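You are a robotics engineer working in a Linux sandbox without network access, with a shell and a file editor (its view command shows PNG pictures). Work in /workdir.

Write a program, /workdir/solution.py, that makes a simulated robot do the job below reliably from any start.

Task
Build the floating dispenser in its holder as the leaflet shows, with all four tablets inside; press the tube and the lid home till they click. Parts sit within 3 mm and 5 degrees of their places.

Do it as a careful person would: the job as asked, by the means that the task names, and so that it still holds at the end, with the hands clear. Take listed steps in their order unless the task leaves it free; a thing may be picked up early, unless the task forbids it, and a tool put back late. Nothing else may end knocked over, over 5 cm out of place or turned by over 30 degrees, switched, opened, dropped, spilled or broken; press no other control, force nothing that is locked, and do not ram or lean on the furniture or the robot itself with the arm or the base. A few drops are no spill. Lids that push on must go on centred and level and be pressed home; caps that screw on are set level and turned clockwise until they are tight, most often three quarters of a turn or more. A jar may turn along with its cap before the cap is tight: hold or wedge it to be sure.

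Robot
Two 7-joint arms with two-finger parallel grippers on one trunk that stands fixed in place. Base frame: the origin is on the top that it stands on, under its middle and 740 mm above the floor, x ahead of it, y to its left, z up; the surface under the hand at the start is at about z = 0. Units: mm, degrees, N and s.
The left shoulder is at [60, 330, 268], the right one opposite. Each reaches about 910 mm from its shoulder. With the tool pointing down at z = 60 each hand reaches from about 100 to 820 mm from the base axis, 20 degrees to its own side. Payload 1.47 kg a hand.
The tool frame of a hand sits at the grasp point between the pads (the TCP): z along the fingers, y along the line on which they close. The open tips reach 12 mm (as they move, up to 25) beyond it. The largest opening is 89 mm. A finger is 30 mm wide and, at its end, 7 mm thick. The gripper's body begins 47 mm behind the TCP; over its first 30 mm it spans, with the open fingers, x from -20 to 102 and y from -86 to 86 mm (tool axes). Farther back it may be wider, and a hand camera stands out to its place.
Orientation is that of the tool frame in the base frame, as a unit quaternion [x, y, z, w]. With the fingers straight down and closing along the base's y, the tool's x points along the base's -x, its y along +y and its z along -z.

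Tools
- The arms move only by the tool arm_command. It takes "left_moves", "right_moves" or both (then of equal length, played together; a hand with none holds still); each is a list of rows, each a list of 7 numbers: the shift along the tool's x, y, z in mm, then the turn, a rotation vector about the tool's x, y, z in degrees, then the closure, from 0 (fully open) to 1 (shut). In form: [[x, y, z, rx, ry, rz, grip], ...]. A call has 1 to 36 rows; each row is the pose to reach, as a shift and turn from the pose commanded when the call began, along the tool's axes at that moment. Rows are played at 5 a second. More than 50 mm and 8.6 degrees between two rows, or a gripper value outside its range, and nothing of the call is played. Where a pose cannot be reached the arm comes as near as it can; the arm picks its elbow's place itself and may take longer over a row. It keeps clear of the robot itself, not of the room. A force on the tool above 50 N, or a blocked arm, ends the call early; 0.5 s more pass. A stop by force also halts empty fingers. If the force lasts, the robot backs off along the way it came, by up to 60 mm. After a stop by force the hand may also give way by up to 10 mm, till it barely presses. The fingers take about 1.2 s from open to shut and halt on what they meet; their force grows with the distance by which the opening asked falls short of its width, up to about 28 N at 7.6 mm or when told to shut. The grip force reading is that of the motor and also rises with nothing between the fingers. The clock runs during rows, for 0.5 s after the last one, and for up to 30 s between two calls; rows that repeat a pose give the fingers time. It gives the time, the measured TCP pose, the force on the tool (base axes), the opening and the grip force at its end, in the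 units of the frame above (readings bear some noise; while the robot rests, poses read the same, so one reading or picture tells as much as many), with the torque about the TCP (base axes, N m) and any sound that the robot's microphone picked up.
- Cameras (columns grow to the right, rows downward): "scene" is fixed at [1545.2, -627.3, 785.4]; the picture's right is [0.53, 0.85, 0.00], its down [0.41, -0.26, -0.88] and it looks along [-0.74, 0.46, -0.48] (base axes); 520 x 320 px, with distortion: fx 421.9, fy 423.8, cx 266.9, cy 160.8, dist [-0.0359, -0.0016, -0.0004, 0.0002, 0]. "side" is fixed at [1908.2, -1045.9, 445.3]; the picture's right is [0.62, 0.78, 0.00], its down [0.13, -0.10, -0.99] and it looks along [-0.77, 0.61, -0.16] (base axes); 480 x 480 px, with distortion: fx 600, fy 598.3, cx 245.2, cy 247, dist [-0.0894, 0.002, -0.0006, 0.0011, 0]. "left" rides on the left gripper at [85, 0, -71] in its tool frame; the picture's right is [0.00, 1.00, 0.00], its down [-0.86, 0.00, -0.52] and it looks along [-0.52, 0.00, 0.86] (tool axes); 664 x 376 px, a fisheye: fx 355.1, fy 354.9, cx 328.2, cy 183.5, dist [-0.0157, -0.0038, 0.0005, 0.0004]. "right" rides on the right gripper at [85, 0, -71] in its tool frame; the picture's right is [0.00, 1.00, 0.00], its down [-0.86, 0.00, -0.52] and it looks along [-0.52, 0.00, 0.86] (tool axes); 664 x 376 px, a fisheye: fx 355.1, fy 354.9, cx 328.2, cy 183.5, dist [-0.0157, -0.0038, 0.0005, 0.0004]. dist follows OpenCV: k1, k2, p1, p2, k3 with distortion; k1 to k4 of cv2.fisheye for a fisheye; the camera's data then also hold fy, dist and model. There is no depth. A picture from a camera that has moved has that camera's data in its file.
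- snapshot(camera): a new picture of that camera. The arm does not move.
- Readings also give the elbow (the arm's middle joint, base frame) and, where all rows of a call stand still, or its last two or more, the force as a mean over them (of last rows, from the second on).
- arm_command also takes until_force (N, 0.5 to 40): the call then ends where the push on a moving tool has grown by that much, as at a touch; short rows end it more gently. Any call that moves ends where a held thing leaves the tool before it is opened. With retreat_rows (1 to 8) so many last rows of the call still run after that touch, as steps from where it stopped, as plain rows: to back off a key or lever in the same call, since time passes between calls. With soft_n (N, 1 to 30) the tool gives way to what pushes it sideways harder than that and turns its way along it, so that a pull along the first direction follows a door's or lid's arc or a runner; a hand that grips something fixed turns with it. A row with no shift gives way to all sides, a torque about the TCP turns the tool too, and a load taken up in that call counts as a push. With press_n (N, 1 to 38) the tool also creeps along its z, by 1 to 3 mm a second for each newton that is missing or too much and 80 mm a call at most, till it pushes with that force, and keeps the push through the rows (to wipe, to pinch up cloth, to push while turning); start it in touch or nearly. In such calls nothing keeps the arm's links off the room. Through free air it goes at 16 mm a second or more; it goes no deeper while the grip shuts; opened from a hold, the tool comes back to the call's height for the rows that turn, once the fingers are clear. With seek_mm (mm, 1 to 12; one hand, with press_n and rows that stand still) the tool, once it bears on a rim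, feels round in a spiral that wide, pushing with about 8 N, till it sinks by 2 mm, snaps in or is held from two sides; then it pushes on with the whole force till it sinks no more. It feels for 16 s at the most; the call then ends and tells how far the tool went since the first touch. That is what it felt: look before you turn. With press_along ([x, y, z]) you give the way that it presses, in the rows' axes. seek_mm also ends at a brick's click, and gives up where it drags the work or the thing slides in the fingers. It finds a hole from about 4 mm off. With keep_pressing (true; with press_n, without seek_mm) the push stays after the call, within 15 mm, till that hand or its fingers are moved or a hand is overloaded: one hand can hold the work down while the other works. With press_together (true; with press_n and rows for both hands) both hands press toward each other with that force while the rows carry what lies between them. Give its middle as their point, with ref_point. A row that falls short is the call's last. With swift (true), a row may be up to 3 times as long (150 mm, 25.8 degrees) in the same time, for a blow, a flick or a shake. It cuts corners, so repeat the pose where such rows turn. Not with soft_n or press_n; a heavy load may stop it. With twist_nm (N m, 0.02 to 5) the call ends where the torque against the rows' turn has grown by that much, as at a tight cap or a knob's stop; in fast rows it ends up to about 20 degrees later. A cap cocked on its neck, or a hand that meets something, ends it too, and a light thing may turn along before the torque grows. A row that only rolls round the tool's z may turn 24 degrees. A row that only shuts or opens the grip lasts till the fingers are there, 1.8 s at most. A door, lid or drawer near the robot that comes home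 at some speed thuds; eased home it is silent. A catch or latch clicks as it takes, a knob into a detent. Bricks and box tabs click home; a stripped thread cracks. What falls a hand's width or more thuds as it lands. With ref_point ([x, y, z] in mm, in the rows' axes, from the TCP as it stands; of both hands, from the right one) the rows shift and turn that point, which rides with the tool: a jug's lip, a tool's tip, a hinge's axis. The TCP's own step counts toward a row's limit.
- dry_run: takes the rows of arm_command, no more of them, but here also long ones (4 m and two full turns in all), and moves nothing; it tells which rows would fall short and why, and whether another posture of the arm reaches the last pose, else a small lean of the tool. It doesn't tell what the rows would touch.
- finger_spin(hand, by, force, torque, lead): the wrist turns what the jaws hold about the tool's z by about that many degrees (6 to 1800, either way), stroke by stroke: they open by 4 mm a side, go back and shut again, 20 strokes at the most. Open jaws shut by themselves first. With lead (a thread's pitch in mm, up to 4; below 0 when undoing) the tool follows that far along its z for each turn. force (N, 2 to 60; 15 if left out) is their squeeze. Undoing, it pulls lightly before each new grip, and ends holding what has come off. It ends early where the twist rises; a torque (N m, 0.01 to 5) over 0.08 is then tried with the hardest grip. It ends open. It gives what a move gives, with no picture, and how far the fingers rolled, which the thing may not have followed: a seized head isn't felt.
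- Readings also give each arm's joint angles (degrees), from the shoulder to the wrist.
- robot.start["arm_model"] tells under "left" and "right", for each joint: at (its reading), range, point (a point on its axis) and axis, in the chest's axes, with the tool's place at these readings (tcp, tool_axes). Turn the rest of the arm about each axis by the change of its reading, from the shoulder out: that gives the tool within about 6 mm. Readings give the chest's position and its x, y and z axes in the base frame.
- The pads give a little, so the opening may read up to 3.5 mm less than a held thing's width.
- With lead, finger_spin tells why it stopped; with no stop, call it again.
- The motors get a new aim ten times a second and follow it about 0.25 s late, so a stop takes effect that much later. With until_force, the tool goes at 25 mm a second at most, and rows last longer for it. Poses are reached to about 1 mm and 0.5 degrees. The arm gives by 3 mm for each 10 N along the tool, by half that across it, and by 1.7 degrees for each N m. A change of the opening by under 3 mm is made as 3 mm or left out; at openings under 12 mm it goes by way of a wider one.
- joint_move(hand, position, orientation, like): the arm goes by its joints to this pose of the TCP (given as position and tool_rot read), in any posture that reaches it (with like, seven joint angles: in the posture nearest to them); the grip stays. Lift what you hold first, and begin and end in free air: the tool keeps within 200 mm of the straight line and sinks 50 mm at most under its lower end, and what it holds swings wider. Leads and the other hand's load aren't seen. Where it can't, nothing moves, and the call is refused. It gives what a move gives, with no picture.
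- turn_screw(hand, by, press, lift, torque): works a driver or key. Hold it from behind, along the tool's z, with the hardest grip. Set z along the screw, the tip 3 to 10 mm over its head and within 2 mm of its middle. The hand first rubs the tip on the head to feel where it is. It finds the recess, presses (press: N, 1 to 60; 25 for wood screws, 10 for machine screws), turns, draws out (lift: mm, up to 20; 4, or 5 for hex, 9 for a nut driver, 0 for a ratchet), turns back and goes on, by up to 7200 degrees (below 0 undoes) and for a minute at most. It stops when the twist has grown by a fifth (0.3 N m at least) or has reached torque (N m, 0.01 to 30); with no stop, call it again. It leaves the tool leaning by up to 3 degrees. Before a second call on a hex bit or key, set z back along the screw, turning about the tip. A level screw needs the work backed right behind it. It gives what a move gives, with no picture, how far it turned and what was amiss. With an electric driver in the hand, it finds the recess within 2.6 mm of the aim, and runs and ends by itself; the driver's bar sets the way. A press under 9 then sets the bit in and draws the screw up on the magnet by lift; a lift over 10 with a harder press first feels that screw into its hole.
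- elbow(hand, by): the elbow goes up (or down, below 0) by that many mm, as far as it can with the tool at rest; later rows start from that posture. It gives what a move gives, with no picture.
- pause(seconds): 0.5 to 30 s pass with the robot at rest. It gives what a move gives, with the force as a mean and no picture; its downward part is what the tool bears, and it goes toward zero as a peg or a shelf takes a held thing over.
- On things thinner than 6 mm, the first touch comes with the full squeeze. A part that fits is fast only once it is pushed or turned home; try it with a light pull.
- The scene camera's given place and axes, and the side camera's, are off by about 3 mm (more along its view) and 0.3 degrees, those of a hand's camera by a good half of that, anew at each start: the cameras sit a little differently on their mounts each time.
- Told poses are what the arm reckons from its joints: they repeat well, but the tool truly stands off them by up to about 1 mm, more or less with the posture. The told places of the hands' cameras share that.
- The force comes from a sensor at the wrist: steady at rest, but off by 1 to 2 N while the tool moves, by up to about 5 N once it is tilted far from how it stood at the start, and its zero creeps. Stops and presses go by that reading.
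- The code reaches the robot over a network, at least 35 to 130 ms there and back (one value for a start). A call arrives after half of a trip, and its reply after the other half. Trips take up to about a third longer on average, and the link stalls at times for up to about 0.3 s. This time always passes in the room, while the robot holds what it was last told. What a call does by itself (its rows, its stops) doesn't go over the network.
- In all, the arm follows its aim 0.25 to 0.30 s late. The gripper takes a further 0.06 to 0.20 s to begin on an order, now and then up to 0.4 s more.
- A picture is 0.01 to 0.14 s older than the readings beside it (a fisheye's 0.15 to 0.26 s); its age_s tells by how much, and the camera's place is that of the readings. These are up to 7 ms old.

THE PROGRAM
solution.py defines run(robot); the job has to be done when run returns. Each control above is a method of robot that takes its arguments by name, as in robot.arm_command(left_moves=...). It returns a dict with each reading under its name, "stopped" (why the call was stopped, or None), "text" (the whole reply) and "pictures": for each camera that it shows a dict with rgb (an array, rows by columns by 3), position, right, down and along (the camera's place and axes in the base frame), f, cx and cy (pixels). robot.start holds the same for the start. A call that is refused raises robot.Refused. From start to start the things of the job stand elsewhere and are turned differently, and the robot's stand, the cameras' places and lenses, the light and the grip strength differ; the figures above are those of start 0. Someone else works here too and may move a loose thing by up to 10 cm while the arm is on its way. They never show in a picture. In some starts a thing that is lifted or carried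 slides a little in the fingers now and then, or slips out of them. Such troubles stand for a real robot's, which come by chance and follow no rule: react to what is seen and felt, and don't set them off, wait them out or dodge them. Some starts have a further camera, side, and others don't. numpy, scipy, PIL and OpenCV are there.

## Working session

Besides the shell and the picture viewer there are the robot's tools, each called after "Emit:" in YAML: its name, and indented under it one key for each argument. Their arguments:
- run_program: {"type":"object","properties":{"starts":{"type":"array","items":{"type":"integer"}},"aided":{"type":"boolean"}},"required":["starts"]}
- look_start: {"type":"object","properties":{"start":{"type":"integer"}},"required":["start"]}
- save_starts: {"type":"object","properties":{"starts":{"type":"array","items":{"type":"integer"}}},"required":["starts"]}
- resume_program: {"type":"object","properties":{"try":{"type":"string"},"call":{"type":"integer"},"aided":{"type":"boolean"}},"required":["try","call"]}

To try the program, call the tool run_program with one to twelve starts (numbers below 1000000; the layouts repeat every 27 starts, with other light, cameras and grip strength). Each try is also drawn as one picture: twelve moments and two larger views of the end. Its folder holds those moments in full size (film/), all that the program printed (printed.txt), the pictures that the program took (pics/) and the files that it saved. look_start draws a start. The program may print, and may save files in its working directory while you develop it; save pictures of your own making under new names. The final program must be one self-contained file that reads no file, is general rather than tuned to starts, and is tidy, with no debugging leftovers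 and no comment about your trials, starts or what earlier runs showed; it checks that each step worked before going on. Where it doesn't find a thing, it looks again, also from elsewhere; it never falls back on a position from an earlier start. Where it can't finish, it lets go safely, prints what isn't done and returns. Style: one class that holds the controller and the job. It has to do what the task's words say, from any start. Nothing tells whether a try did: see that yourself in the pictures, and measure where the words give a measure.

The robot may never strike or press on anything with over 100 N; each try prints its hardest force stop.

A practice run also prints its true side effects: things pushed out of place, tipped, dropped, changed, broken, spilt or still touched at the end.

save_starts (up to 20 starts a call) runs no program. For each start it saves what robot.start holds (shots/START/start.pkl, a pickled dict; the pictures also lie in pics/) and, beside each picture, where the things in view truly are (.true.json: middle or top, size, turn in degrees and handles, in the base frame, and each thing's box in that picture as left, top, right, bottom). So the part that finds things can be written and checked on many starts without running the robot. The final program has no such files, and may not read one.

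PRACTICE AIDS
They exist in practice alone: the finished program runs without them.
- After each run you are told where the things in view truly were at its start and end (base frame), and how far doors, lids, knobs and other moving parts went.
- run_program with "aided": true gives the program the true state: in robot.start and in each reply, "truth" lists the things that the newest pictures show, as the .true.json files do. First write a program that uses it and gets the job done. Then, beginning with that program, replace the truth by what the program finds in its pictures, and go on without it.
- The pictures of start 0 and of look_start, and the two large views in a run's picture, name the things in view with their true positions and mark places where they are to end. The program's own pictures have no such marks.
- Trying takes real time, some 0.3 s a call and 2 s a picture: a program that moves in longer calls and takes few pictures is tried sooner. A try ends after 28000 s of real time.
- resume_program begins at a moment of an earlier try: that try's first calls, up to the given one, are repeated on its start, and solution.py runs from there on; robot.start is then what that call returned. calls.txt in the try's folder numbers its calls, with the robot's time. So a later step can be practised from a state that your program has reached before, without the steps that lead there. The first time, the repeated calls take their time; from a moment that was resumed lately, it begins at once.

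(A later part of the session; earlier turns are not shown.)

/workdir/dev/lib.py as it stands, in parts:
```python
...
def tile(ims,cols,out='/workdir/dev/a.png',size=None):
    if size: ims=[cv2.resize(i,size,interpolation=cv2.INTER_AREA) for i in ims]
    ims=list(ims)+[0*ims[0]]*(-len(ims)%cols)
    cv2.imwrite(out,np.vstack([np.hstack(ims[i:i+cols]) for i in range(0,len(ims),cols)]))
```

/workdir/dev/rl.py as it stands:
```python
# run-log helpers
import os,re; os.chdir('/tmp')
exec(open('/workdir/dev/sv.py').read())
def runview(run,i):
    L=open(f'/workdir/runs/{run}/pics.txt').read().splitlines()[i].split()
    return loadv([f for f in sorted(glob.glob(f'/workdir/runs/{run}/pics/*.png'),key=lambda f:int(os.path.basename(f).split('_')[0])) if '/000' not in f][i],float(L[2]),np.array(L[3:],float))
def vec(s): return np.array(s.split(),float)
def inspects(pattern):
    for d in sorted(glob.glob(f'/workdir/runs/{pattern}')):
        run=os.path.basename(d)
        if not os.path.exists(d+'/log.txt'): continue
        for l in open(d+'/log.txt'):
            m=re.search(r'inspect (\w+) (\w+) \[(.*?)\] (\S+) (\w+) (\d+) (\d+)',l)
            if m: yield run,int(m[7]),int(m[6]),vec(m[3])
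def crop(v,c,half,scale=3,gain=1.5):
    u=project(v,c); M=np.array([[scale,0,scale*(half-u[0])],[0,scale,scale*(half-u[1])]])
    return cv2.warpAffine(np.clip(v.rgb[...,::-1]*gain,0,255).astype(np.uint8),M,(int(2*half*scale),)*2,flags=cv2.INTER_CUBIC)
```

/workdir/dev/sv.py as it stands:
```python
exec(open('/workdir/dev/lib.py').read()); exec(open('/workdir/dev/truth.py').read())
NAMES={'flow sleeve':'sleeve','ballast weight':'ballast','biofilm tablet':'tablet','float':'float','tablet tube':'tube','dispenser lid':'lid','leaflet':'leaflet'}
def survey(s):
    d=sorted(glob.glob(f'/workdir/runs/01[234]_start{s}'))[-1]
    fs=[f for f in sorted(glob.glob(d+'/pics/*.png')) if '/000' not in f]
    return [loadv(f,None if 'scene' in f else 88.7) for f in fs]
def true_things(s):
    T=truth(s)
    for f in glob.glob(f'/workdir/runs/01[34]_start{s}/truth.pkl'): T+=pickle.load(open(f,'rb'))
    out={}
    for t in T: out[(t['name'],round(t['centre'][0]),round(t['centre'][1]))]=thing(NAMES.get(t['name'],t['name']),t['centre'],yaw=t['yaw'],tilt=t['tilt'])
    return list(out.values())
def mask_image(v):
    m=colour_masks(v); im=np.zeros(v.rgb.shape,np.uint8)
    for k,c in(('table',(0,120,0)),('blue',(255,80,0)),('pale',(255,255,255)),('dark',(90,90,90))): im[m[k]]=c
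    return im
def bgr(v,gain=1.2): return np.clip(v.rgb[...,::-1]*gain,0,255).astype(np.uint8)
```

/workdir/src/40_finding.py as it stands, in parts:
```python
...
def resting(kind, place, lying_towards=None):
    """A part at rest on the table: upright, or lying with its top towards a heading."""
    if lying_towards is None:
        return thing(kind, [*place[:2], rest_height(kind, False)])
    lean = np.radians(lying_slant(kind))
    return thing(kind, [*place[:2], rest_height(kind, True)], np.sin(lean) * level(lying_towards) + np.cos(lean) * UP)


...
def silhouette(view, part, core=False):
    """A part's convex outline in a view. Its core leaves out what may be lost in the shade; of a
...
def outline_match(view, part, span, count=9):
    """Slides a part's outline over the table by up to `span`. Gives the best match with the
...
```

Emit:
run_program:
  starts: [193,195,196,197,198,199,200,201,202,203,204,205]

```text
start 193: the program ran to its end; ended at 627 s after 401 calls; force stops 0; side effects: none; picture: runs/063_start193/film.png
truly, at the start (base frame, mm): flow sleeve middle [168.0, 232.0, 29.0], turned 113.0 degrees; ballast weight middle [214.0, 305.0, 7.0], turned 165.0 degrees; biofilm tablet middle [422.0, 45.0, 8.0], turned 175.0 degrees; biofilm tablet middle [358.0, -103.0, 8.0], turned -154.0 degrees; biofilm tablet middle [166.0, 76.0, 8.0], turned -173.0 degrees; biofilm tablet middle [182.0, -82.0, 8.0], turned 146.0 degrees; float middle [499.0, 363.0, 19.0], turned 169.0 degrees; tablet tube middle [328.0, 270.0, 27.0], turned 166.0 degrees; dispenser lid middle [303.0, 164.0, 9.0], turned 63.0 degrees; leaflet middle [636.0, 25.0, 133.0], turned -94.0 degrees
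truly, at the end (base frame, mm): flow sleeve middle [280.0, 50.0, 41.0], turned 83.0 degrees; ballast weight middle [281.0, 51.0, 23.0], turned 171.0 degrees; biofilm tablet middle [281.0, 51.0, 58.0], turned 160.0 degrees; biofilm tablet middle [280.0, 51.0, 42.0], turned -156.0 degrees; biofilm tablet middle [281.0, 49.0, 90.0], turned -145.0 degrees; biofilm tablet middle [281.0, 50.0, 74.0], turned -179.0 degrees; float middle [280.0, 50.0, 123.0], turned 109.0 degrees; tablet tube middle [280.0, 50.0, 93.0], turned 71.0 degrees; dispenser lid middle [280.0, 50.0, 151.0], turned 22.0 degrees
 366.9 s  setback: the tablet slipped out of the fingers
 404.1 s  setback: the fingers closed to 0.0 mm, which is no tablet
 459.1 s  setback: the tablet is not where or as it was seen
Done: the dispenser is built.

start 195: the program ran to its end; ended at 522 s after 330 calls; force stops 0; side effects: none; picture: runs/063_start195/film.png
truly, at the start (base frame, mm): flow sleeve middle [227.0, 17.0, 29.0], turned -103.0 degrees; ballast weight middle [240.0, -61.0, 7.0], turned -126.0 degrees; biofilm tablet middle [416.0, 26.0, 8.0], turned 72.0 degrees; biofilm tablet middle [111.0, -422.0, 8.0], turned 119.0 degrees; biofilm tablet middle [451.0, -89.0, 8.0], turned -77.0 degrees; biofilm tablet middle [389.0, -304.0, 8.0], turned 124.0 degrees; float middle [370.0, 225.0, 19.0], turned -4.0 degrees; tablet tube middle [192.0, 171.0, 27.0], turned -142.0 degrees; dispenser lid middle [190.0, -171.0, 9.0], turned -125.0 degrees; leaflet middle [662.0, -338.0, 133.0], turned -78.0 degrees
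truly, at the end (base frame, mm): flow sleeve middle [330.0, -149.0, 41.0], turned -128.0 degrees; ballast weight middle [329.0, -148.0, 23.0], turned -80.0 degrees; biofilm tablet middle [329.0, -150.0, 58.0], turned 63.0 degrees; biofilm tablet middle [330.0, -150.0, 90.0], turned -85.0 degrees; biofilm tablet middle [331.0, -148.0, 42.0], turned -69.0 degrees; biofilm tablet middle [329.0, -151.0, 74.0], turned 156.0 degrees; float middle [330.0, -149.0, 123.0], turned -50.0 degrees; tablet tube middle [330.0, -149.0, 93.0], turned -114.0 degrees; dispenser lid middle [330.0, -149.0, 151.0], turned -130.0 degrees
 320.1 s  setback: there is no room to put the tablet down
 451.5 s  setback: the float is not where or as it was seen
Done: the dispenser is built.

start 196: the program ran to its end; ended at 450 s after 301 calls; force stops 0; side effects: none; picture: runs/063_start196/film.png
truly, at the start (base frame, mm): flow sleeve middle [478.0, 114.0, 29.0], turned 83.0 degrees; ballast weight middle [286.0, -80.0, 7.0], turned -10.0 degrees; biofilm tablet middle [738.0, -79.0, 8.0], turned 157.0 degrees; biofilm tablet middle [364.0, -22.0, 8.0], turned 163.0 degrees; biofilm tablet middle [400.0, -200.0, 8.0], turned 113.0 degrees; biofilm tablet middle [673.0, 33.0, 8.0], turned 80.0 degrees; float middle [268.0, 158.0, 19.0], turned 56.0 degrees; tablet tube middle [595.0, -195.0, 27.0], turned 150.0 degrees; dispenser lid middle [623.0, 113.0, 9.0], turned 33.0 degrees; leaflet middle [592.0, 342.0, 133.0], turned 1.0 degrees
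truly, at the end (base frame, mm): flow sleeve middle [501.0, -20.0, 41.0], turned 69.0 degrees; ballast weight middle [501.0, -20.0, 23.0], turned -20.0 degrees; biofilm tablet middle [501.0, -21.0, 74.0], turned 160.0 degrees; biofilm tablet middle [500.0, -20.0, 42.0], turned 172.0 degrees; biofilm tablet middle [501.0, -20.0, 58.0], turned 132.0 degrees; biofilm tablet middle [501.0, -20.0, 90.0], turned 71.0 degrees; float middle [500.0, -20.0, 123.0], turned 26.0 degrees; tablet tube middle [501.0, -20.0, 93.0], turned 149.0 degrees; dispenser lid middle [501.0, -20.0, 151.0], turned 18.0 degrees; leaflet middle [592.0, 342.0, 133.0], turned 1.0 degrees
 113.1 s  setback: the tube slipped out of the fingers
 258.9 s  setback: the tablet slipped out of the fingers
Done: the dispenser is built.

start 197: the program ran to its end; ended at 417 s after 276 calls; force stops 0; side effects: none; picture: runs/063_start197/film.png
truly, at the start (base frame, mm): flow sleeve middle [278.0, 209.0, 29.0], turned -65.0 degrees; ballast weight middle [206.0, 128.0, 7.0], turned 165.0 degrees; biofilm tablet middle [196.0, 208.0, 8.0], turned 28.0 degrees; biofilm tablet middle [467.0, -17.0, 8.0], turned -26.0 degrees; biofilm tablet middle [443.0, 50.0, 8.0], turned -128.0 degrees; biofilm tablet middle [381.0, -183.0, 8.0], turned 157.0 degrees; float middle [231.0, 375.0, 19.0], turned 173.0 degrees; tablet tube middle [170.0, -56.0, 27.0], turned -146.0 degrees; dispenser lid middle [369.0, 203.0, 9.0], turned 17.0 degrees; leaflet middle [639.0, 16.0, 133.0], turned -87.0 degrees
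truly, at the end (base frame, mm): flow sleeve middle [330.0, 50.0, 41.0], turned -83.0 degrees; ballast weight middle [331.0, 50.0, 23.0], turned 148.0 degrees; biofilm tablet middle [330.0, 49.0, 90.0], turned -91.0 degrees; biofilm tablet middle [329.0, 50.0, 58.0], turned -23.0 degrees; biofilm tablet middle [330.0, 50.0, 42.0], turned -142.0 degrees; biofilm tablet middle [329.0, 49.0, 74.0], turned 179.0 degrees; float middle [331.0, 49.0, 123.0], turned 109.0 degrees; tablet tube middle [330.0, 50.0, 93.0], turned 126.0 degrees; dispenser lid middle [330.0, 49.0, 151.0], turned -3.0 degrees
  64.5 s  setback: the sleeve is not where or as it was seen
Done: the dispenser is built.

start 198: the program ran to its end; ended at 437 s after 298 calls; force stops 0; side effects: none; picture: runs/063_start198/film.png
truly, at the start (base frame, mm): flow sleeve middle [369.0, -199.0, 29.0], turned -37.0 degrees; ballast weight middle [340.0, -95.0, 7.0], turned -149.0 degrees; biofilm tablet middle [742.0, 109.0, 8.0], turned -9.0 degrees; biofilm tablet middle [630.0, -158.0, 8.0], turned 165.0 degrees; biofilm tablet middle [417.0, 99.0, 8.0], turned -155.0 degrees; biofilm tablet middle [810.0, -227.0, 8.0], turned -118.0 degrees; float middle [256.0, 159.0, 19.0], turned 156.0 degrees; tablet tube middle [619.0, 119.0, 27.0], turned 152.0 degrees; dispenser lid middle [780.0, 16.0, 9.0], turned 106.0 degrees; leaflet middle [591.0, 341.0, 133.0], turned 0.0 degrees
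truly, at the end (base frame, mm): flow sleeve middle [600.0, -20.0, 41.0], turned -25.0 degrees; ballast weight middle [600.0, -20.0, 23.0], turned -178.0 degrees; biofilm tablet middle [600.0, -19.0, 58.0], turned 7.0 degrees; biofilm tablet middle [600.0, -20.0, 74.0], turned -176.0 degrees; biofilm tablet middle [601.0, -20.0, 42.0], turned -150.0 degrees; biofilm tablet middle [601.0, -20.0, 90.0], turned -80.0 degrees; float middle [600.0, -20.0, 123.0], turned 122.0 degrees; tablet tube middle [600.0, -20.0, 93.0], turned 168.0 degrees; dispenser lid middle [600.0, -20.0, 151.0], turned 121.0 degrees; leaflet middle [591.0, 341.0, 133.0], turned 0.0 degrees
Done: the dispenser is built.

start 199: the program ran to its end; ended at 566 s after 346 calls; force stops 0; side effects: none; picture: runs/063_start199/film.png
truly, at the start (base frame, mm): flow sleeve middle [147.0, -41.0, 29.0], turned -59.0 degrees; ballast weight middle [103.0, 84.0, 7.0], turned -117.0 degrees; biofilm tablet middle [217.0, -487.0, 8.0], turned -78.0 degrees; biofilm tablet middle [401.0, -103.0, 8.0], turned -48.0 degrees; biofilm tablet middle [390.0, -264.0, 8.0], turned -108.0 degrees; biofilm tablet middle [147.0, -153.0, 8.0], turned 71.0 degrees; float middle [277.0, 211.0, 19.0], turned -28.0 degrees; tablet tube middle [273.0, 23.0, 27.0], turned 25.0 degrees; dispenser lid middle [226.0, -325.0, 9.0], turned -50.0 degrees; leaflet middle [578.0, -346.0, 133.0], turned -88.0 degrees
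truly, at the end (base frame, mm): flow sleeve middle [279.0, -149.0, 41.0], turned -55.0 degrees; ballast weight middle [278.0, -149.0, 23.0], turned -162.0 degrees; biofilm tablet middle [279.0, -148.0, 90.0], turned -26.0 degrees; biofilm tablet middle [281.0, -149.0, 42.0], turned -53.0 degrees; biofilm tablet middle [279.0, -148.0, 74.0], turned -73.0 degrees; float middle [280.0, -150.0, 123.0], turned -58.0 degrees; tablet tube middle [279.0, -149.0, 93.0], turned -168.0 degrees; dispenser lid middle [279.0, -149.0, 151.0], turned 12.0 degrees; leaflet middle [578.0, -346.0, 133.0], turned -88.0 degrees
 189.0 s  setback: the lid slipped out of the fingers
 237.2 s  setback: the tube slipped out of the fingers
 463.6 s  setback: the tablet slipped out of the fingers
Done: the dispenser is built.

start 200: the program ran to its end; ended at 397 s after 283 calls; force stops 0; side effects: none; picture: runs/063_start200/film.png
truly, at the start (base frame, mm): flow sleeve middle [269.0, 147.0, 29.0], turned 4.0 degrees; ballast weight middle [243.0, -16.0, 7.0], turned 89.0 degrees; biofilm tablet middle [313.0, 2.0, 8.0], turned -101.0 degrees; biofilm tablet middle [254.0, -294.0, 8.0], turned -118.0 degrees; biofilm tablet middle [487.0, -242.0, 8.0], turned -64.0 degrees; biofilm tablet middle [415.0, -209.0, 8.0], turned -161.0 degrees; float middle [493.0, 188.0, 19.0], turned -3.0 degrees; tablet tube middle [453.0, -56.0, 27.0], turned -86.0 degrees; dispenser lid middle [172.0, -186.0, 9.0], turned -8.0 degrees; leaflet middle [635.0, -191.0, 133.0], turned -91.0 degrees
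truly, at the end (base frame, mm): flow sleeve middle [330.0, -100.0, 41.0], turned -16.0 degrees; ballast weight middle [330.0, -100.0, 23.0], turned 84.0 degrees; biofilm tablet middle [331.0, -99.0, 90.0], turned -114.0 degrees; biofilm tablet middle [331.0, -100.0, 58.0], turned -81.0 degrees; biofilm tablet middle [329.0, -100.0, 42.0], turned -35.0 degrees; biofilm tablet middle [331.0, -99.0, 74.0], turned -166.0 degrees; float middle [330.0, -99.0, 123.0], turned -19.0 degrees; tablet tube middle [330.0, -100.0, 93.0], turned -104.0 degrees; dispenser lid middle [330.0, -100.0, 151.0], turned -28.0 degrees
Done: the dispenser is built.

start 201: the program ran to its end; ended at 398 s after 268 calls; force stops 0; side effects: none; picture: runs/063_start201/film.png
truly, at the start (base frame, mm): flow sleeve middle [342.0, 45.0, 29.0], turned -164.0 degrees; ballast weight middle [234.0, -69.0, 7.0], turned 133.0 degrees; biofilm tablet middle [322.0, -257.0, 8.0], turned 59.0 degrees; biofilm tablet middle [398.0, -269.0, 8.0], turned 3.0 degrees; biofilm tablet middle [447.0, -11.0, 8.0], turned -130.0 degrees; biofilm tablet middle [458.0, -97.0, 8.0], turned 164.0 degrees; float middle [263.0, 242.0, 19.0], turned 0.0 degrees; tablet tube middle [502.0, 120.0, 27.0], turned 179.0 degrees; dispenser lid middle [157.0, -130.0, 9.0], turned -132.0 degrees; leaflet middle [600.0, -334.0, 133.0], turned -91.0 degrees
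truly, at the end (base frame, mm): flow sleeve middle [330.0, -151.0, 41.0], turned -174.0 degrees; ballast weight middle [330.0, -151.0, 23.0], turned 122.0 degrees; biofilm tablet middle [330.0, -150.0, 90.0], turned 60.0 degrees; biofilm tablet middle [331.0, -152.0, 74.0], turned -15.0 degrees; biofilm tablet middle [330.0, -151.0, 42.0], turned -140.0 degrees; biofilm tablet middle [331.0, -152.0, 58.0], turned 147.0 degrees; float middle [330.0, -151.0, 123.0], turned -31.0 degrees; tablet tube middle [330.0, -151.0, 93.0], turned 144.0 degrees; dispenser lid middle [330.0, -151.0, 151.0], turned -122.0 degrees
Done: the dispenser is built.

start 202: the program ran to its end; ended at 1558 s after 912 calls; force stops 0; side effects: none; picture: runs/063_start202/film.png
truly, at the start (base frame, mm): flow sleeve middle [152.0, 155.0, 29.0], turned -93.0 degrees; ballast weight middle [385.0, -31.0, 7.0], turned 176.0 degrees; biofilm tablet middle [288.0, -188.0, 8.0], turned 17.0 degrees; biofilm tablet middle [219.0, -194.0, 8.0], turned 26.0 degrees; biofilm tablet middle [372.0, 128.0, 8.0], turned -101.0 degrees; biofilm tablet middle [379.0, -141.0, 8.0], turned -25.0 degrees; float middle [219.0, 300.0, 19.0], turned 70.0 degrees; tablet tube middle [138.0, -4.0, 27.0], turned 151.0 degrees; dispenser lid middle [135.0, -126.0, 9.0], turned 35.0 degrees; leaflet middle [549.0, -71.0, 133.0], turned -87.0 degrees
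truly, at the end (base frame, mm): flow sleeve middle [280.0, -51.0, 41.0], turned -102.0 degrees; ballast weight middle [279.0, -51.0, 23.0], turned -177.0 degrees; biofilm tablet middle [280.0, -50.0, 74.0], turned 24.0 degrees; biofilm tablet middle [280.0, -51.0, 90.0], turned 29.0 degrees; biofilm tablet middle [280.0, -51.0, 42.0], turned -106.0 degrees; biofilm tablet middle [280.0, -51.0, 58.0], turned -2.0 degrees; float middle [387.0, -76.0, 25.0], turned 41.0 degrees; tablet tube middle [280.0, -51.0, 93.0], turned -175.0 degrees; dispenser lid middle [135.0, -126.0, 9.0], turned 35.0 degrees
 376.2 s  setback: stopped in row 4 (right hand): the held thing left the tool; the commanded pose is now the 
 392.4 s  setback: the float is not seen in its place
 443.9 s  setback: the float is not where or as it was seen
 482.0 s  setback: the float is not where or as it was seen
 619.5 s  setback: no float is on the table
 639.0 s  setback: the float is not seen in its place
 714.4 s  setback: the float is not where or as it was seen
 812.7 s  setback: no float is on the table
 830.6 s  setback: the float is not seen in its place
 943.0 s  setback: no float is on the table
 963.2 s  setback: the float is not seen in its place
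1060.6 s  setback: the float is not where or as it was seen
1103.0 s  setback: the float is not where or as it was seen
1234.1 s  setback: no float is on the table
1256.2 s  setback: the float is not seen in its place
1313.3 s  setback: the float is not where or as it was seen
1466.2 s  setback: no float is on the table
1493.1 s  setback: the float is not seen in its place
1548.7 s  setback: the float is not where or as it was seen
Stopped: the float is not where or as it was seen.
Not done: the float is not in; the lid is not in.

start 203: the program ran to its end; ended at 418 s after 277 calls; force stops 0; side effects: none; picture: runs/063_start203/film.png
truly, at the start (base frame, mm): flow sleeve middle [142.0, -166.0, 29.0], turned -120.0 degrees; ballast weight middle [227.0, -35.0, 7.0], turned 172.0 degrees; biofilm tablet middle [200.0, -398.0, 8.0], turned -99.0 degrees; biofilm tablet middle [141.0, -4.0, 8.0], turned -53.0 degrees; biofilm tablet middle [388.0, -9.0, 8.0], turned -42.0 degrees; biofilm tablet middle [344.0, -197.0, 8.0], turned 73.0 degrees; float middle [377.0, 138.0, 19.0], turned -148.0 degrees; tablet tube middle [174.0, 136.0, 27.0], turned 154.0 degrees; dispenser lid middle [461.0, -87.0, 9.0], turned 157.0 degrees; leaflet middle [665.0, -91.0, 133.0], turned -91.0 degrees
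truly, at the end (base frame, mm): flow sleeve middle [330.0, -99.0, 41.0], turned -127.0 degrees; ballast weight middle [331.0, -99.0, 23.0], turned 151.0 degrees; biofilm tablet middle [329.0, -99.0, 90.0], turned -32.0 degrees; biofilm tablet middle [329.0, -99.0, 58.0], turned -107.0 degrees; biofilm tablet middle [331.0, -99.0, 42.0], turned -64.0 degrees; biofilm tablet middle [330.0, -100.0, 74.0], turned 88.0 degrees; float middle [331.0, -99.0, 123.0], turned -174.0 degrees; tablet tube middle [330.0, -99.0, 93.0], turned 128.0 degrees; dispenser lid middle [330.0, -99.0, 151.0], turned 156.0 degrees
Done: the dispenser is built.

start 204: the program ran to its end; ended at 517 s after 329 calls; force stops 0; side effects: none; picture: runs/063_start204/film.png
truly, at the start (base frame, mm): flow sleeve middle [263.0, 210.0, 29.0], turned -22.0 degrees; ballast weight middle [145.0, -123.0, 7.0], turned -67.0 degrees; biofilm tablet middle [383.0, -180.0, 8.0], turned -98.0 degrees; biofilm tablet middle [324.0, 94.0, 8.0], turned 16.0 degrees; biofilm tablet middle [379.0, -315.0, 8.0], turned -155.0 degrees; biofilm tablet middle [290.0, -286.0, 8.0], turned -59.0 degrees; float middle [511.0, 277.0, 19.0], turned -70.0 degrees; tablet tube middle [402.0, 22.0, 27.0], turned 96.0 degrees; dispenser lid middle [139.0, -211.0, 9.0], turned -162.0 degrees; leaflet middle [656.0, -89.0, 133.0], turned -87.0 degrees
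truly, at the end (base frame, mm): flow sleeve middle [331.0, -51.0, 41.0], turned -42.0 degrees; ballast weight middle [332.0, -50.0, 23.0], turned -22.0 degrees; biofilm tablet middle [332.0, -52.0, 42.0], turned -76.0 degrees; biofilm tablet middle [332.0, -50.0, 58.0], turned 14.0 degrees; biofilm tablet middle [329.0, -50.0, 74.0], turned -98.0 degrees; biofilm tablet middle [332.0, -50.0, 90.0], turned -32.0 degrees; float middle [331.0, -51.0, 123.0], turned -122.0 degrees; tablet tube middle [331.0, -51.0, 93.0], turned -55.0 degrees; dispenser lid middle [331.0, -51.0, 151.0], turned -161.0 degrees
 338.0 s  setback: the fingers closed to 0.0 mm, which is no tablet
 366.7 s  setback: the tablet slipped out of the fingers
Done: the dispenser is built.

start 205: the program ran to its end; ended at 465 s after 300 calls; force stops 0; side effects: none; picture: runs/063_start205/film.png
truly, at the start (base frame, mm): flow sleeve middle [688.0, 121.0, 29.0], turned 178.0 degrees; ballast weight middle [813.0, 43.0, 7.0], turned 165.0 degrees; biofilm tablet middle [336.0, 194.0, 8.0], turned -20.0 degrees; biofilm tablet middle [350.0, -1.0, 8.0], turned 18.0 degrees; biofilm tablet middle [487.0, 77.0, 8.0], turned 127.0 degrees; biofilm tablet middle [482.0, 195.0, 8.0], turned 159.0 degrees; float middle [730.0, -156.0, 19.0], turned -119.0 degrees; tablet tube middle [691.0, 21.0, 27.0], turned -166.0 degrees; dispenser lid middle [437.0, -114.0, 9.0], turned 157.0 degrees; leaflet middle [493.0, -384.0, 133.0], turned -174.0 degrees
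truly, at the end (base frame, mm): flow sleeve middle [551.0, -29.0, 41.0], turned 161.0 degrees; ballast weight middle [549.0, -29.0, 23.0], turned 80.0 degrees; biofilm tablet middle [550.0, -29.0, 90.0], turned -40.0 degrees; biofilm tablet middle [552.0, -30.0, 42.0], turned 40.0 degrees; biofilm tablet middle [550.0, -31.0, 58.0], turned 130.0 degrees; biofilm tablet middle [551.0, -31.0, 74.0], turned 165.0 degrees; float middle [551.0, -29.0, 123.0], turned -94.0 degrees; tablet tube middle [551.0, -29.0, 93.0], turned -179.0 degrees; dispenser lid middle [551.0, -29.0, 151.0], turned 168.0 degrees; leaflet middle [493.0, -384.0, 133.0], turned -174.0 degrees
 327.0 s  setback: the fingers closed to 0.0 mm, which is no tablet
Done: the dispenser is built.
```

```bash
cd /workdir; awk '$1>360 && $1<740' runs/063_start202/log.txt | cut -c1-230
```

```text
 365.1  . locate float [249.77 200.59  19.  ] [1.2  0.08 0.  ] 0.0 0.0 0.68 0.93 [0. 0.] 1.0 52
 371.4  . grip float 55.1 27.4 [-0.37 -0.29 -0.29] tilt 0.0
 372.8  . held float [-1.16  0.36 30.09] [-0.91  0.36  0.69] -0.64 0.75 55.1 53
 376.2  . short right [316.8 -24.  234.2] [317.12 -23.48 234.61] [ 56.  -13.8  -5.8 130.4  -1.   63.1 -97.3] chest axes: [[1.0, -0.0001, 0.0], [0.0001, 1.0, 0.0], [0.0, 0.0, 1.0]]
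 376.2 s  setback: stopped in row 4 (right hand): the held thing left the tool; the commanded pose is now the measured one
 380.9  . inspect right tube [280.04 -50.95  92.77] 0.62 float 8 54 False
 384.2  . inspect right tube [280.24 -50.42  92.76] 0.65 float 8 55 False
 392.4  . inspect right tube [279.67 -50.84  92.63] 0.49 float 8 56 False
 392.4 s  setback: the float is not seen in its place
 423.6  . fallen float 5 61 [387.05 -76.66  24.97] [ 0.12 -0.    0.99] 0.89 11.83 True
 439.2  . inspect right tube [280.1  -50.45  92.82] 0.67 tablet 7 63 True -1.45 [0.43] True
 443.9  . locate float [388.  -75.3  19. ] [1.15 0.79 0.  ] 0.0 0.0 0.41 0.33 [] 0.0 64
 443.9 s  setback: the float is not where or as it was seen
 465.3  . fallen float 5 69 [387.01 -76.66  24.98] [0.12 0.   0.99] 0.84 11.82 True
 482.0  . locate float [388.28 -74.74  19.  ] [ 2.2  -0.51  0.  ] 0.0 0.0 0.42 0.0 [] 0.0 72
 482.0 s  setback: the float is not where or as it was seen
 522.9  . fallen float 5 77 [387.33 -76.93  23.61] [0.11 0.   0.99] 0.72 11.11 True
 619.5 s  setback: no float is on the table
 631.0  . inspect left tube [279.7  -50.35  92.73] 0.91 float 8 95 False
 634.3  . inspect left tube [279.33 -49.89  92.52] 0.58 float 8 96 False
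 639.0  . inspect left tube [279.21 -50.33  92.49] 0.58 float 8 97 False
 639.0 s  setback: the float is not seen in its place
 656.1  . fallen float 4 101 [385.8  -75.79  24.49] [0.14 0.01 0.99] 0.57 10.41 True
 709.9  . inspect left tube [279.53 -50.38  92.52] 0.81 tablet 7 111 True -0.7 [0.31] True
 714.4  . locate float [387.98 -74.34  19.  ] [ 1.64 -0.3   0.  ] 0.0 0.0 0.41 0.0 [] 0.0 112
 714.4 s  setback: the float is not where or as it was seen
 731.4  . fallen float 4 116 [386.48 -75.9   24.92] [ 0.12 -0.    0.99] 0.75 10.94 True
```

```bash
cd /workdir; python dev/pv.py 063_start202 57 58 59 60 61 64; sed -n 100,245p src/50_arms.py; sed -n 60,143p src/20_parts.py
```

```text
               elbow + 70 * axes[3], elbow - 45 * axes[3], wrist + 40 * axes[5], wrist - 40 * axes[5], points[6]]
    return np.column_stack([np.vstack(centres), [75] * 5 + [85, 80, 70, 60, 60] + [50] * 5])


def shoulder_balls(chain, angles):
    """An arm's pedestal and the housings of its shoulder, with the room that the robot keeps round them."""
    _, _, points, axes = forward(chain, angles)
    upper_arm = points[1] + 130 * unit(points[3] - points[1])
    return np.array([[*points[1] + along * axes[1], 75] for along in (-70, 0, 70)]
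                    + [[*upper_arm + along * axes[1], 50] for along in (-90, 90)]
                    + [[*points[1][:2], height, PEDESTAL_RADIUS] for height in range(0, 240, 40)])


def placed_balls(balls, pos, rot):
    return np.column_stack([balls[:, :3] @ rot.T + pos, balls[:, 3]])


def drum(centre, axis, radius, height):
    """Distance function of a cylinder."""
    def distance(points):
        along = (points - centre) @ axis
        out = np.linalg.norm(points - centre - along[:, None] * axis, axis=1) - radius
        over = abs(along) - height / 2
        return np.hypot(np.maximum(out, 0), np.maximum(over, 0)) + np.minimum(np.maximum(out, over), 0)
    return distance


def block(faces):
    """Distance function of a convex solid given as (point, outward normal) of each face."""
    normals = np.array([normal for _, normal in faces])
    offsets = np.array([np.dot(point, normal) for point, normal in faces])
    return lambda points: (points @ normals.T - offsets).max(1)


def ball_cluster(balls):
    return lambda points: (np.linalg.norm(points[:, None] - balls[:, :3], axis=-1) - balls[:, 3]).min(1)


def box(low, high, centre=(0.0, 0.0, 0.0), yaw=0.0):
    axes = turn([0, 0, yaw]).T
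    return [(centre + np.array(corner) @ axes, sign * axis) for corner, sign in ((low, -1), (high, 1)) for axis in axes]


def part_solid(part):
    return drum(part.centre, part.axis, PARTS[part.kind].radius, PARTS[part.kind].height)


def floor_at(height):
    return block([(height * UP, UP)])


def holder_solids(holder):
    centre = np.array([*holder[:2], 0.0])
    pieces = [block(box((-PLATE_HALF, -PLATE_HALF, -99), (PLATE_HALF, PLATE_HALF, PLATE_TOP), centre, holder[2]))]
    pieces += [drum(place * [1, 1, 0], UP, BOLT_RADIUS, 2 * BOLT_TOP) for place in bolt_places(holder)]
    return dict(plate=lambda points: np.min([piece(points) for piece in pieces], axis=0),
                socket=drum(centre, UP, SOCKET_RADIUS, 2 * SOCKET_TOP))


def furniture(holder, leaflet, wall):
    """Distance functions of the holder, the leaflet, the wall and the robot's camera mast."""
    edge, lean = np.array([*leaflet[:2], 0.0]), np.radians(LEAFLET_LEAN)
    board = (edge, np.sin(lean) * UP - np.cos(lean) * level(leaflet[2]))
    stand = box((-5, -LEAFLET_HALF - 5, -99), (LEAFLET_DEPTH, LEAFLET_HALF + 5, LEAFLET_TOP), edge, leaflet[2])
    return dict(
        holder_solids(holder), leaflet=block(stand + [board]), wall=block([(wall[0] * wall[1], -wall[0])]),
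        mast_foot=drum(np.zeros(3), UP, 53, 90), mast_plate=block(box((-130, -28, 75), (79, 28, 107))),
        mast=drum(np.array([-85.0, 0.0, 400.0]), unit(np.array([-85.0, 0.0, 294.0])), 24, 720))


def clearances(balls, obstacles):
    """Least gap to each obstacle, for each of several sets of balls."""
    flat = np.reshape(balls, (-1, 4))
    return np.array([(distance(flat[:, :3]) - flat[:, 3]).reshape(len(balls), -1).min(1) for distance in obstacles])


def is_clear(gaps, room):
    """Whether a move keeps that much room, or no less than it has at its ends."""
    return (gaps.min(1) > np.minimum(gaps[:, [0, -1]].min(1) - 2, room)).all()


def grasp_position(part, rot, lowest, floor):
    """Where the TCP goes to take a part across its axis, the fingers ending `lowest` short of its
    far end and no lower than `floor`."""
    shape = PARTS[part.kind]
    far = -part.axis if part.axis @ rot[:, 2] < 0.1 else part.axis
    sin, cos = abs(far @ rot[:, 0]), max(far @ rot[:, 2], 1e-3)
    aside, depth = min(10.0, 15 * sin / cos), 10 * sin ** 2
    pad = [np.sign(far @ rot[:, 0]) * aside, 0.0, tip_reach(shape.width) - depth]
    pos = part.centre + far * (shape.height / 2 - lowest - (15 - aside) * sin - depth * cos) - rot @ pad
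    corner = pos[2] + tip_reach(shape.width) * rot[2, 2] - 15 * abs(rot[2, 0])
    return pos + UP * max(0.0, floor - corner)


def shifting_grip(part):
    """How far short of its far end the fingers take a part that is only to be shifted or turned."""
    return PARTS[part.kind].grip if is_perched(part) else PARTS[part.kind].lowest


def hover_position(part, pos, rot):
    """The place clear of the table's things from which the hand goes to `pos` at a part."""
    way = unit(UP - rot[:, 2])
    top = part.centre[2] + (PARTS[part.kind].radius if is_lying(part) else PARTS[part.kind].height / 2)
    return pos + way * max(40.0, (max(LOOSE_TOP + 45, top + 50) - pos[2]) / way[2])


def pushing_position(disc, way, rot):
    """Where the TCP goes for the shut fingers to stand a little behind the upper half of a disc on its edge."""
    tips = placed_balls(hand_balls(0.0)[0], np.zeros(3), rot)
    tips = tips[tips[:, 2] < tips[:, 2].min() + 15]
    ahead, low = (tips[:, :3] @ way + tips[:, 3]).max(), (tips[:, 2] - tips[:, 3]).min()
    return disc.centre - way * (PARTS[disc.kind].height / 2 + 8 + ahead) + UP * (6 - low)


def in_tool(part, pos, rot):
    return thing(part.kind, (part.centre - pos) @ rot, part.axis @ rot)


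def in_base(part, pos, rot):
    return thing(part.kind, pos + rot @ part.centre, rot @ part.axis)


def swung(held, angle, slide):
    """A held part after it has swung between the finger pads and slid along its axis."""
    pad, rot = np.array([0.0, 0.0, tip_reach(PARTS[held.kind].width) - 10]), turn([0, angle, 0])
    return thing(held.kind, pad + rot @ (held.centre - slide * held.axis - pad), rot @ held.axis)


def righting_tilt(held, goal=0.0):
    """The least tilt of the tool at which the axis of the part that it holds slants by `goal`."""
    axis = TOOL_DOWN @ held.axis
    lean = np.degrees(np.arctan2(axis[0], axis[2]))
    return min(wrap(lean - goal), wrap(lean + goal), key=abs)


def part_balls(part):
    points = circles(PARTS[part.kind].outline, 12)[0] @ frame_along(part.axis).T + part.centre
    return np.column_stack([points, np.full(len(points), 2.0)])


def looking_at(point, distance, rot, off_axis):
    """TCP position from which the hand's camera sees a point so many degrees off the fingers' direction."""
    sight = rot @ [-np.sin(np.radians(off_axis)), 0.0, np.cos(np.radians(off_axis))]
    return point - distance * sight - rot @ CAMERA_PLACE


# What shows from above once a part is built in: its edges, and a circle on its upper face.
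TOP_RIMS = {"sleeve": [(25.8, 58), (23.5, 58)], "tube": [(22.2, 125), (20.1, 125)], "float": [(68.2, 14)],
            "lid": [(26.2, 16.4)]}
TOP_FACES = {"sleeve": (24.7, 58), "ballast": (9, 13), "tube": (21.1, 125), "float": (45, 21.8), "lid": (14, 17)}
BUILD_ORDER = ("sleeve", "ballast", "tube", "tablet", "tablet", "tablet", "tablet", "float", "lid")
LOOKS_LIKE = {"ballast": "tablet"}      # both are found as pale discs, then told apart by tint and width
TINT_LIMIT, WIDEST_BALLAST = 0.33, 34.4
OPEN_END = {"sleeve": 1, "lid": -1}     # which way along its axis a cup is open
DROPPED_IN = ("ballast", "tablet")      # the fingers don't fit in beside these
TUBE_REST_SLANT, TUBE_REST_HEIGHT = 85.0, 27.3   # the lying tube rests on its flange and one end

# Handling
PRESS_FORCES = {"tube": (16, 22, 28, 34), "lid": (12, 16, 20)}
PRESSING_OPENING = 35.0
TIPPING_OPENING, TIPPING_START, TIPPING_STROKE = 50.0, 16.5, 21.0   # for the ballast on its edge in the sleeve
PUSH_STROKE = 28.0                      # for a disc on its edge on the table
FINGER_ROOM = 24.0                      # how much wider than a part the fingers open
LOOSE_TOP, LIFT = 60.0, 75.0            # the height that carried things keep above, and how far they are lifted
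MOST_SETBACKS, MOST_SLACK = 18, 30.0

# The holder, the leaflet's stand and the wall behind the table
PLATE_HALF, PLATE_TOP = 55.0, 12.0
BOLT_OFFSET, BOLT_RADIUS, BOLT_TOP = 42.9, 7.0, 14.5
SOCKET_RADIUS, SOCKET_TOP = 33.5, 34.0
LEAFLET_HALF, LEAFLET_DEPTH, LEAFLET_TOP, LEAFLET_LEAN = 210.0, 193.0, 265.0, 27.0
WALL_GAP = 10.0


def thing(kind, centre, axis=UP, **more):
    """A part at a place; its axis points from its foot to its top."""
    return SimpleNamespace(kind=kind, centre=np.array(centre, float), axis=np.array(axis, float), **more)


def seen_from_above(kind):
    """A part's shape with only those edges that show once it is built in."""
    shape = PARTS[kind]
    return SimpleNamespace(**{**vars(shape), "rims": np.array(TOP_RIMS[kind]) - [0.0, shape.height / 2], "walls": []})


def top_of(part):
    return part.centre[2] + PARTS[part.kind].height / 2


def foot_of(part):
    return part.centre[2] - PARTS[part.kind].height / 2


def circles(radii_and_heights, count):
    """Points and tangents on circles round the z axis."""
    angle = np.linspace(0, 2 * np.pi, count, endpoint=False)
    radius, height = np.asarray(radii_and_heights, float).T[:, :, None]
    points = np.stack([radius * np.cos(angle), radius * np.sin(angle), height + 0 * angle], -1)
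    tangents = np.broadcast_to(np.stack([-np.sin(angle), np.cos(angle), 0 * angle], -1), points.shape)
    return points.reshape(-1, 3), tangents.reshape(-1, 3)


def visible_edges(shape, centre, axis, eye):
    """Points and tangents on those edges of a part that can be seen from `eye`."""
    frame = frame_along(axis)
    eye = (eye - centre) @ frame
    points, tangents = ([each] for each in circles(shape.rims, 72))
    for radius, low, high in shape.walls:
        away = np.hypot(eye[0], eye[1])
        if away > 1.2 * radius:
            heights = np.arange(low, high, 2.5)
            for side in (-1, 1):
                foot = radius * level(heading(eye) + side * np.degrees(np.arccos(radius / away)))
                points.append(foot + heights[:, None] * UP)
                tangents.append(np.tile(UP, (len(heights), 1)))
    points, tangents = np.vstack(points), np.vstack(tangents)
    steps = np.arange(0.5, np.hypot(2 * shape.radius, shape.height), 1.0)
    sight = points[:, None] + unit(eye - points)[:, None] * steps[:, None]
    rows = np.clip((sight[..., 2] + shape.height / 2) * 4 + 4.5, 0, shape.solid.shape[0] - 1)
    columns = np.minimum(np.hypot(sight[..., 0], sight[..., 1]) * 4 + 0.5, shape.solid.shape[1] - 1)
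    seen = ~shape.solid[rows.astype(int), columns.astype(int)].any(1)
    return points[seen] @ frame.T + centre, tangents[seen] @ frame.T


def bolt_places(holder):
    """The four bolt heads of a holder given as (x, y, yaw)."""
    return np.array([[holder[0], holder[1], BOLT_TOP] + np.sqrt(2) * BOLT_OFFSET * level(holder[2] + angle)
                     for angle in (45, 135, 225, 315)])
```

View /workdir/dev/a.png

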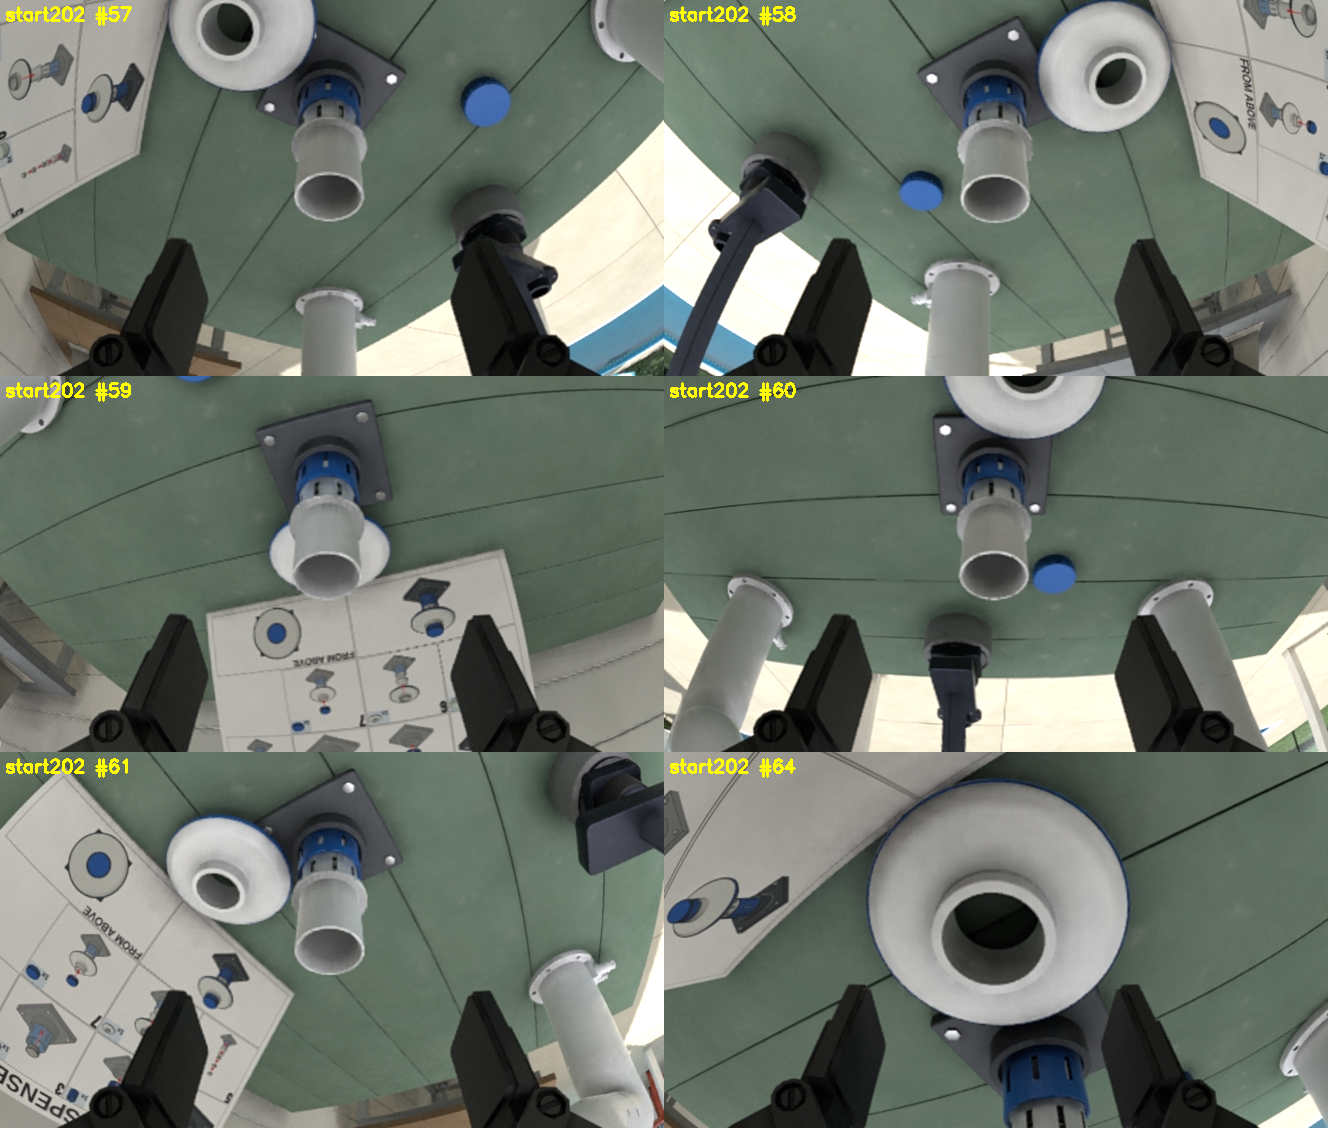

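```bash
cd /workdir; cat dev/drop.py dev/inject.py dev/resume.py; cat > /tmp/t7.py <<'E'
exec(open('/workdir/dev/rl.py').read())
ims=[]
for i in (64,72):
    v=runview('063_start202',i); p=resting('float',[388,-75]); im=mask_image(v)
    cv2.polylines(im,[silhouette(v,p).astype(np.int32)],True,(0,0,255)); ims+=[bgr(v),im]
    print(outline_match(v,p,1.0,3))
tile(ims,2)
E
python /tmp/t7.py; grep -n "376\.\|392\.4" runs/063_start202/calls.txt | head
```

```text
def run(robot):
    hand = "right"
    print(robot.start[hand + "_position"], robot.start[hand + "_gripper_width"], robot.start[hand + "_wrist_force"])
    if LOOK:
        robot.snapshot(camera=hand)
    if any(SHIFT):
        robot.arm_command(right_moves=[[*SHIFT, 0, 0, 0, 1]] * 2)
    r = robot.arm_command(right_moves=[[0, 0, 0, 0, 0, 0, 1 - WIDTH / 89]] * 3)
    print(r["text"].partition("heard")[2])
    robot.arm_command(right_moves=[[0, 0, -20 * k, 0, 0, 0, 0] for k in (1, 2, 3, 3)])
    robot.snapshot(camera=hand)


class Injected(DispenserBuilder):
    def insert(self, hand):
        index = len(self.built)
        if index in self.plan:
            self.plan.remove(index)
            self.setbacks = 0
            kind, yaw = self.held.kind, self.insertion_yaw(hand)
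            seat = self.seat(hand, kind)
            over = seat.centre + UP * (self.mouth() - foot_of(seat) + 30)
            way = unit((self.pose(hand)[0] - over) * [1, 1, 0])
            r, speed = self.rng.uniform(*OFFSETS), self.rng.choice([0, 0, 12, 25])
            pos, rot = self.holding_pose(over + way * (r + 1.5 * speed), yaw)
            self.travel(hand, pos, rot)
            held, self.held = self.held, None
            self.opening[hand] = PARTS[kind].width + 10
            self.play(hand, [(pos - way * speed * k, rot) for k in (1, 2, 3, 3)])
            print(f"{self.readings['clock']:6.1f} s  dropped {kind} r={r:.0f} v={speed * 5}")
            self.debug("dropped", kind, r, speed)
            self.straight(hand, self.pose(hand)[0] + 30 * UP)
            self.held = held
            self.set_fingers(hand, 0.0)
        super().insert(hand)

    def search_holder(self, kind):
        part = super().search_holder(kind)
        for t in LAST[0] or []:
            if kind in t["name"].replace("tablet tube", "tube") and np.linalg.norm(np.array(t.get("middle", t.get("centre")))[:2] - self.holder[:2]) < 200:
                self.debug("truth", {k: v for k, v in t.items() if k not in ("box", "size", "handles")})
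        return part

    def note(self, text):
        print(f"{self.readings['clock']:6.1f} s  {text}", file=LOG, flush=True)
        if text.startswith("setback"):
            self.dump()


MOST_SETBACKS = LIMIT
LAST = [None]


def run(robot):
    class Spy:
        def __getattr__(self, name):
            return getattr(robot, name)

        def snapshot(self, **k):
            reply = robot.snapshot(**k)
            LAST[0] = reply.get("truth")
            return reply
    b = Injected(Spy())
    b.rng = np.random.default_rng(int(abs(robot.start["pictures"]["left"]["rgb"].astype(int).sum())))
    b.plan = list(KINDS)
    b.run()


def run(robot):
    import pickle
    S = pickle.load(open(STATES[min(STATES, key=lambda t: abs(t - robot.start["clock"]))], "rb"))
    robot.start.setdefault("arm_model", None)
    b = DispenserBuilder.__new__(DispenserBuilder)
    vars(b).update(S)
    b.robot, b.readings, b.pics = robot, robot.start, -1
    b.furniture = furniture(b.holder, *S["debug_room"])
    b.survey, b.mishaps = lambda: None, (Setback, robot.Refused)
    b.setbacks, b.slack = 2, 0.0
    if globals().get("ONLY_PARK"):
        try:
            b.recover()
            print("parked", b.pose("left")[0], b.angles("left"), b.pose("right")[0], b.angles("right"))
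        except Exception as e:
            print("failed", repr(e), b.angles("left"), b.angles("right"))
        return
    b.run()
(np.float32(0.0), np.float32(1.0), array([-1., -1.,  0.]))
(np.float32(0.28001332), np.float32(1.0), array([ 1., -1.,  0.]))
262:262 376.2 s arm_command
271:271 392.4 s joint_move
```

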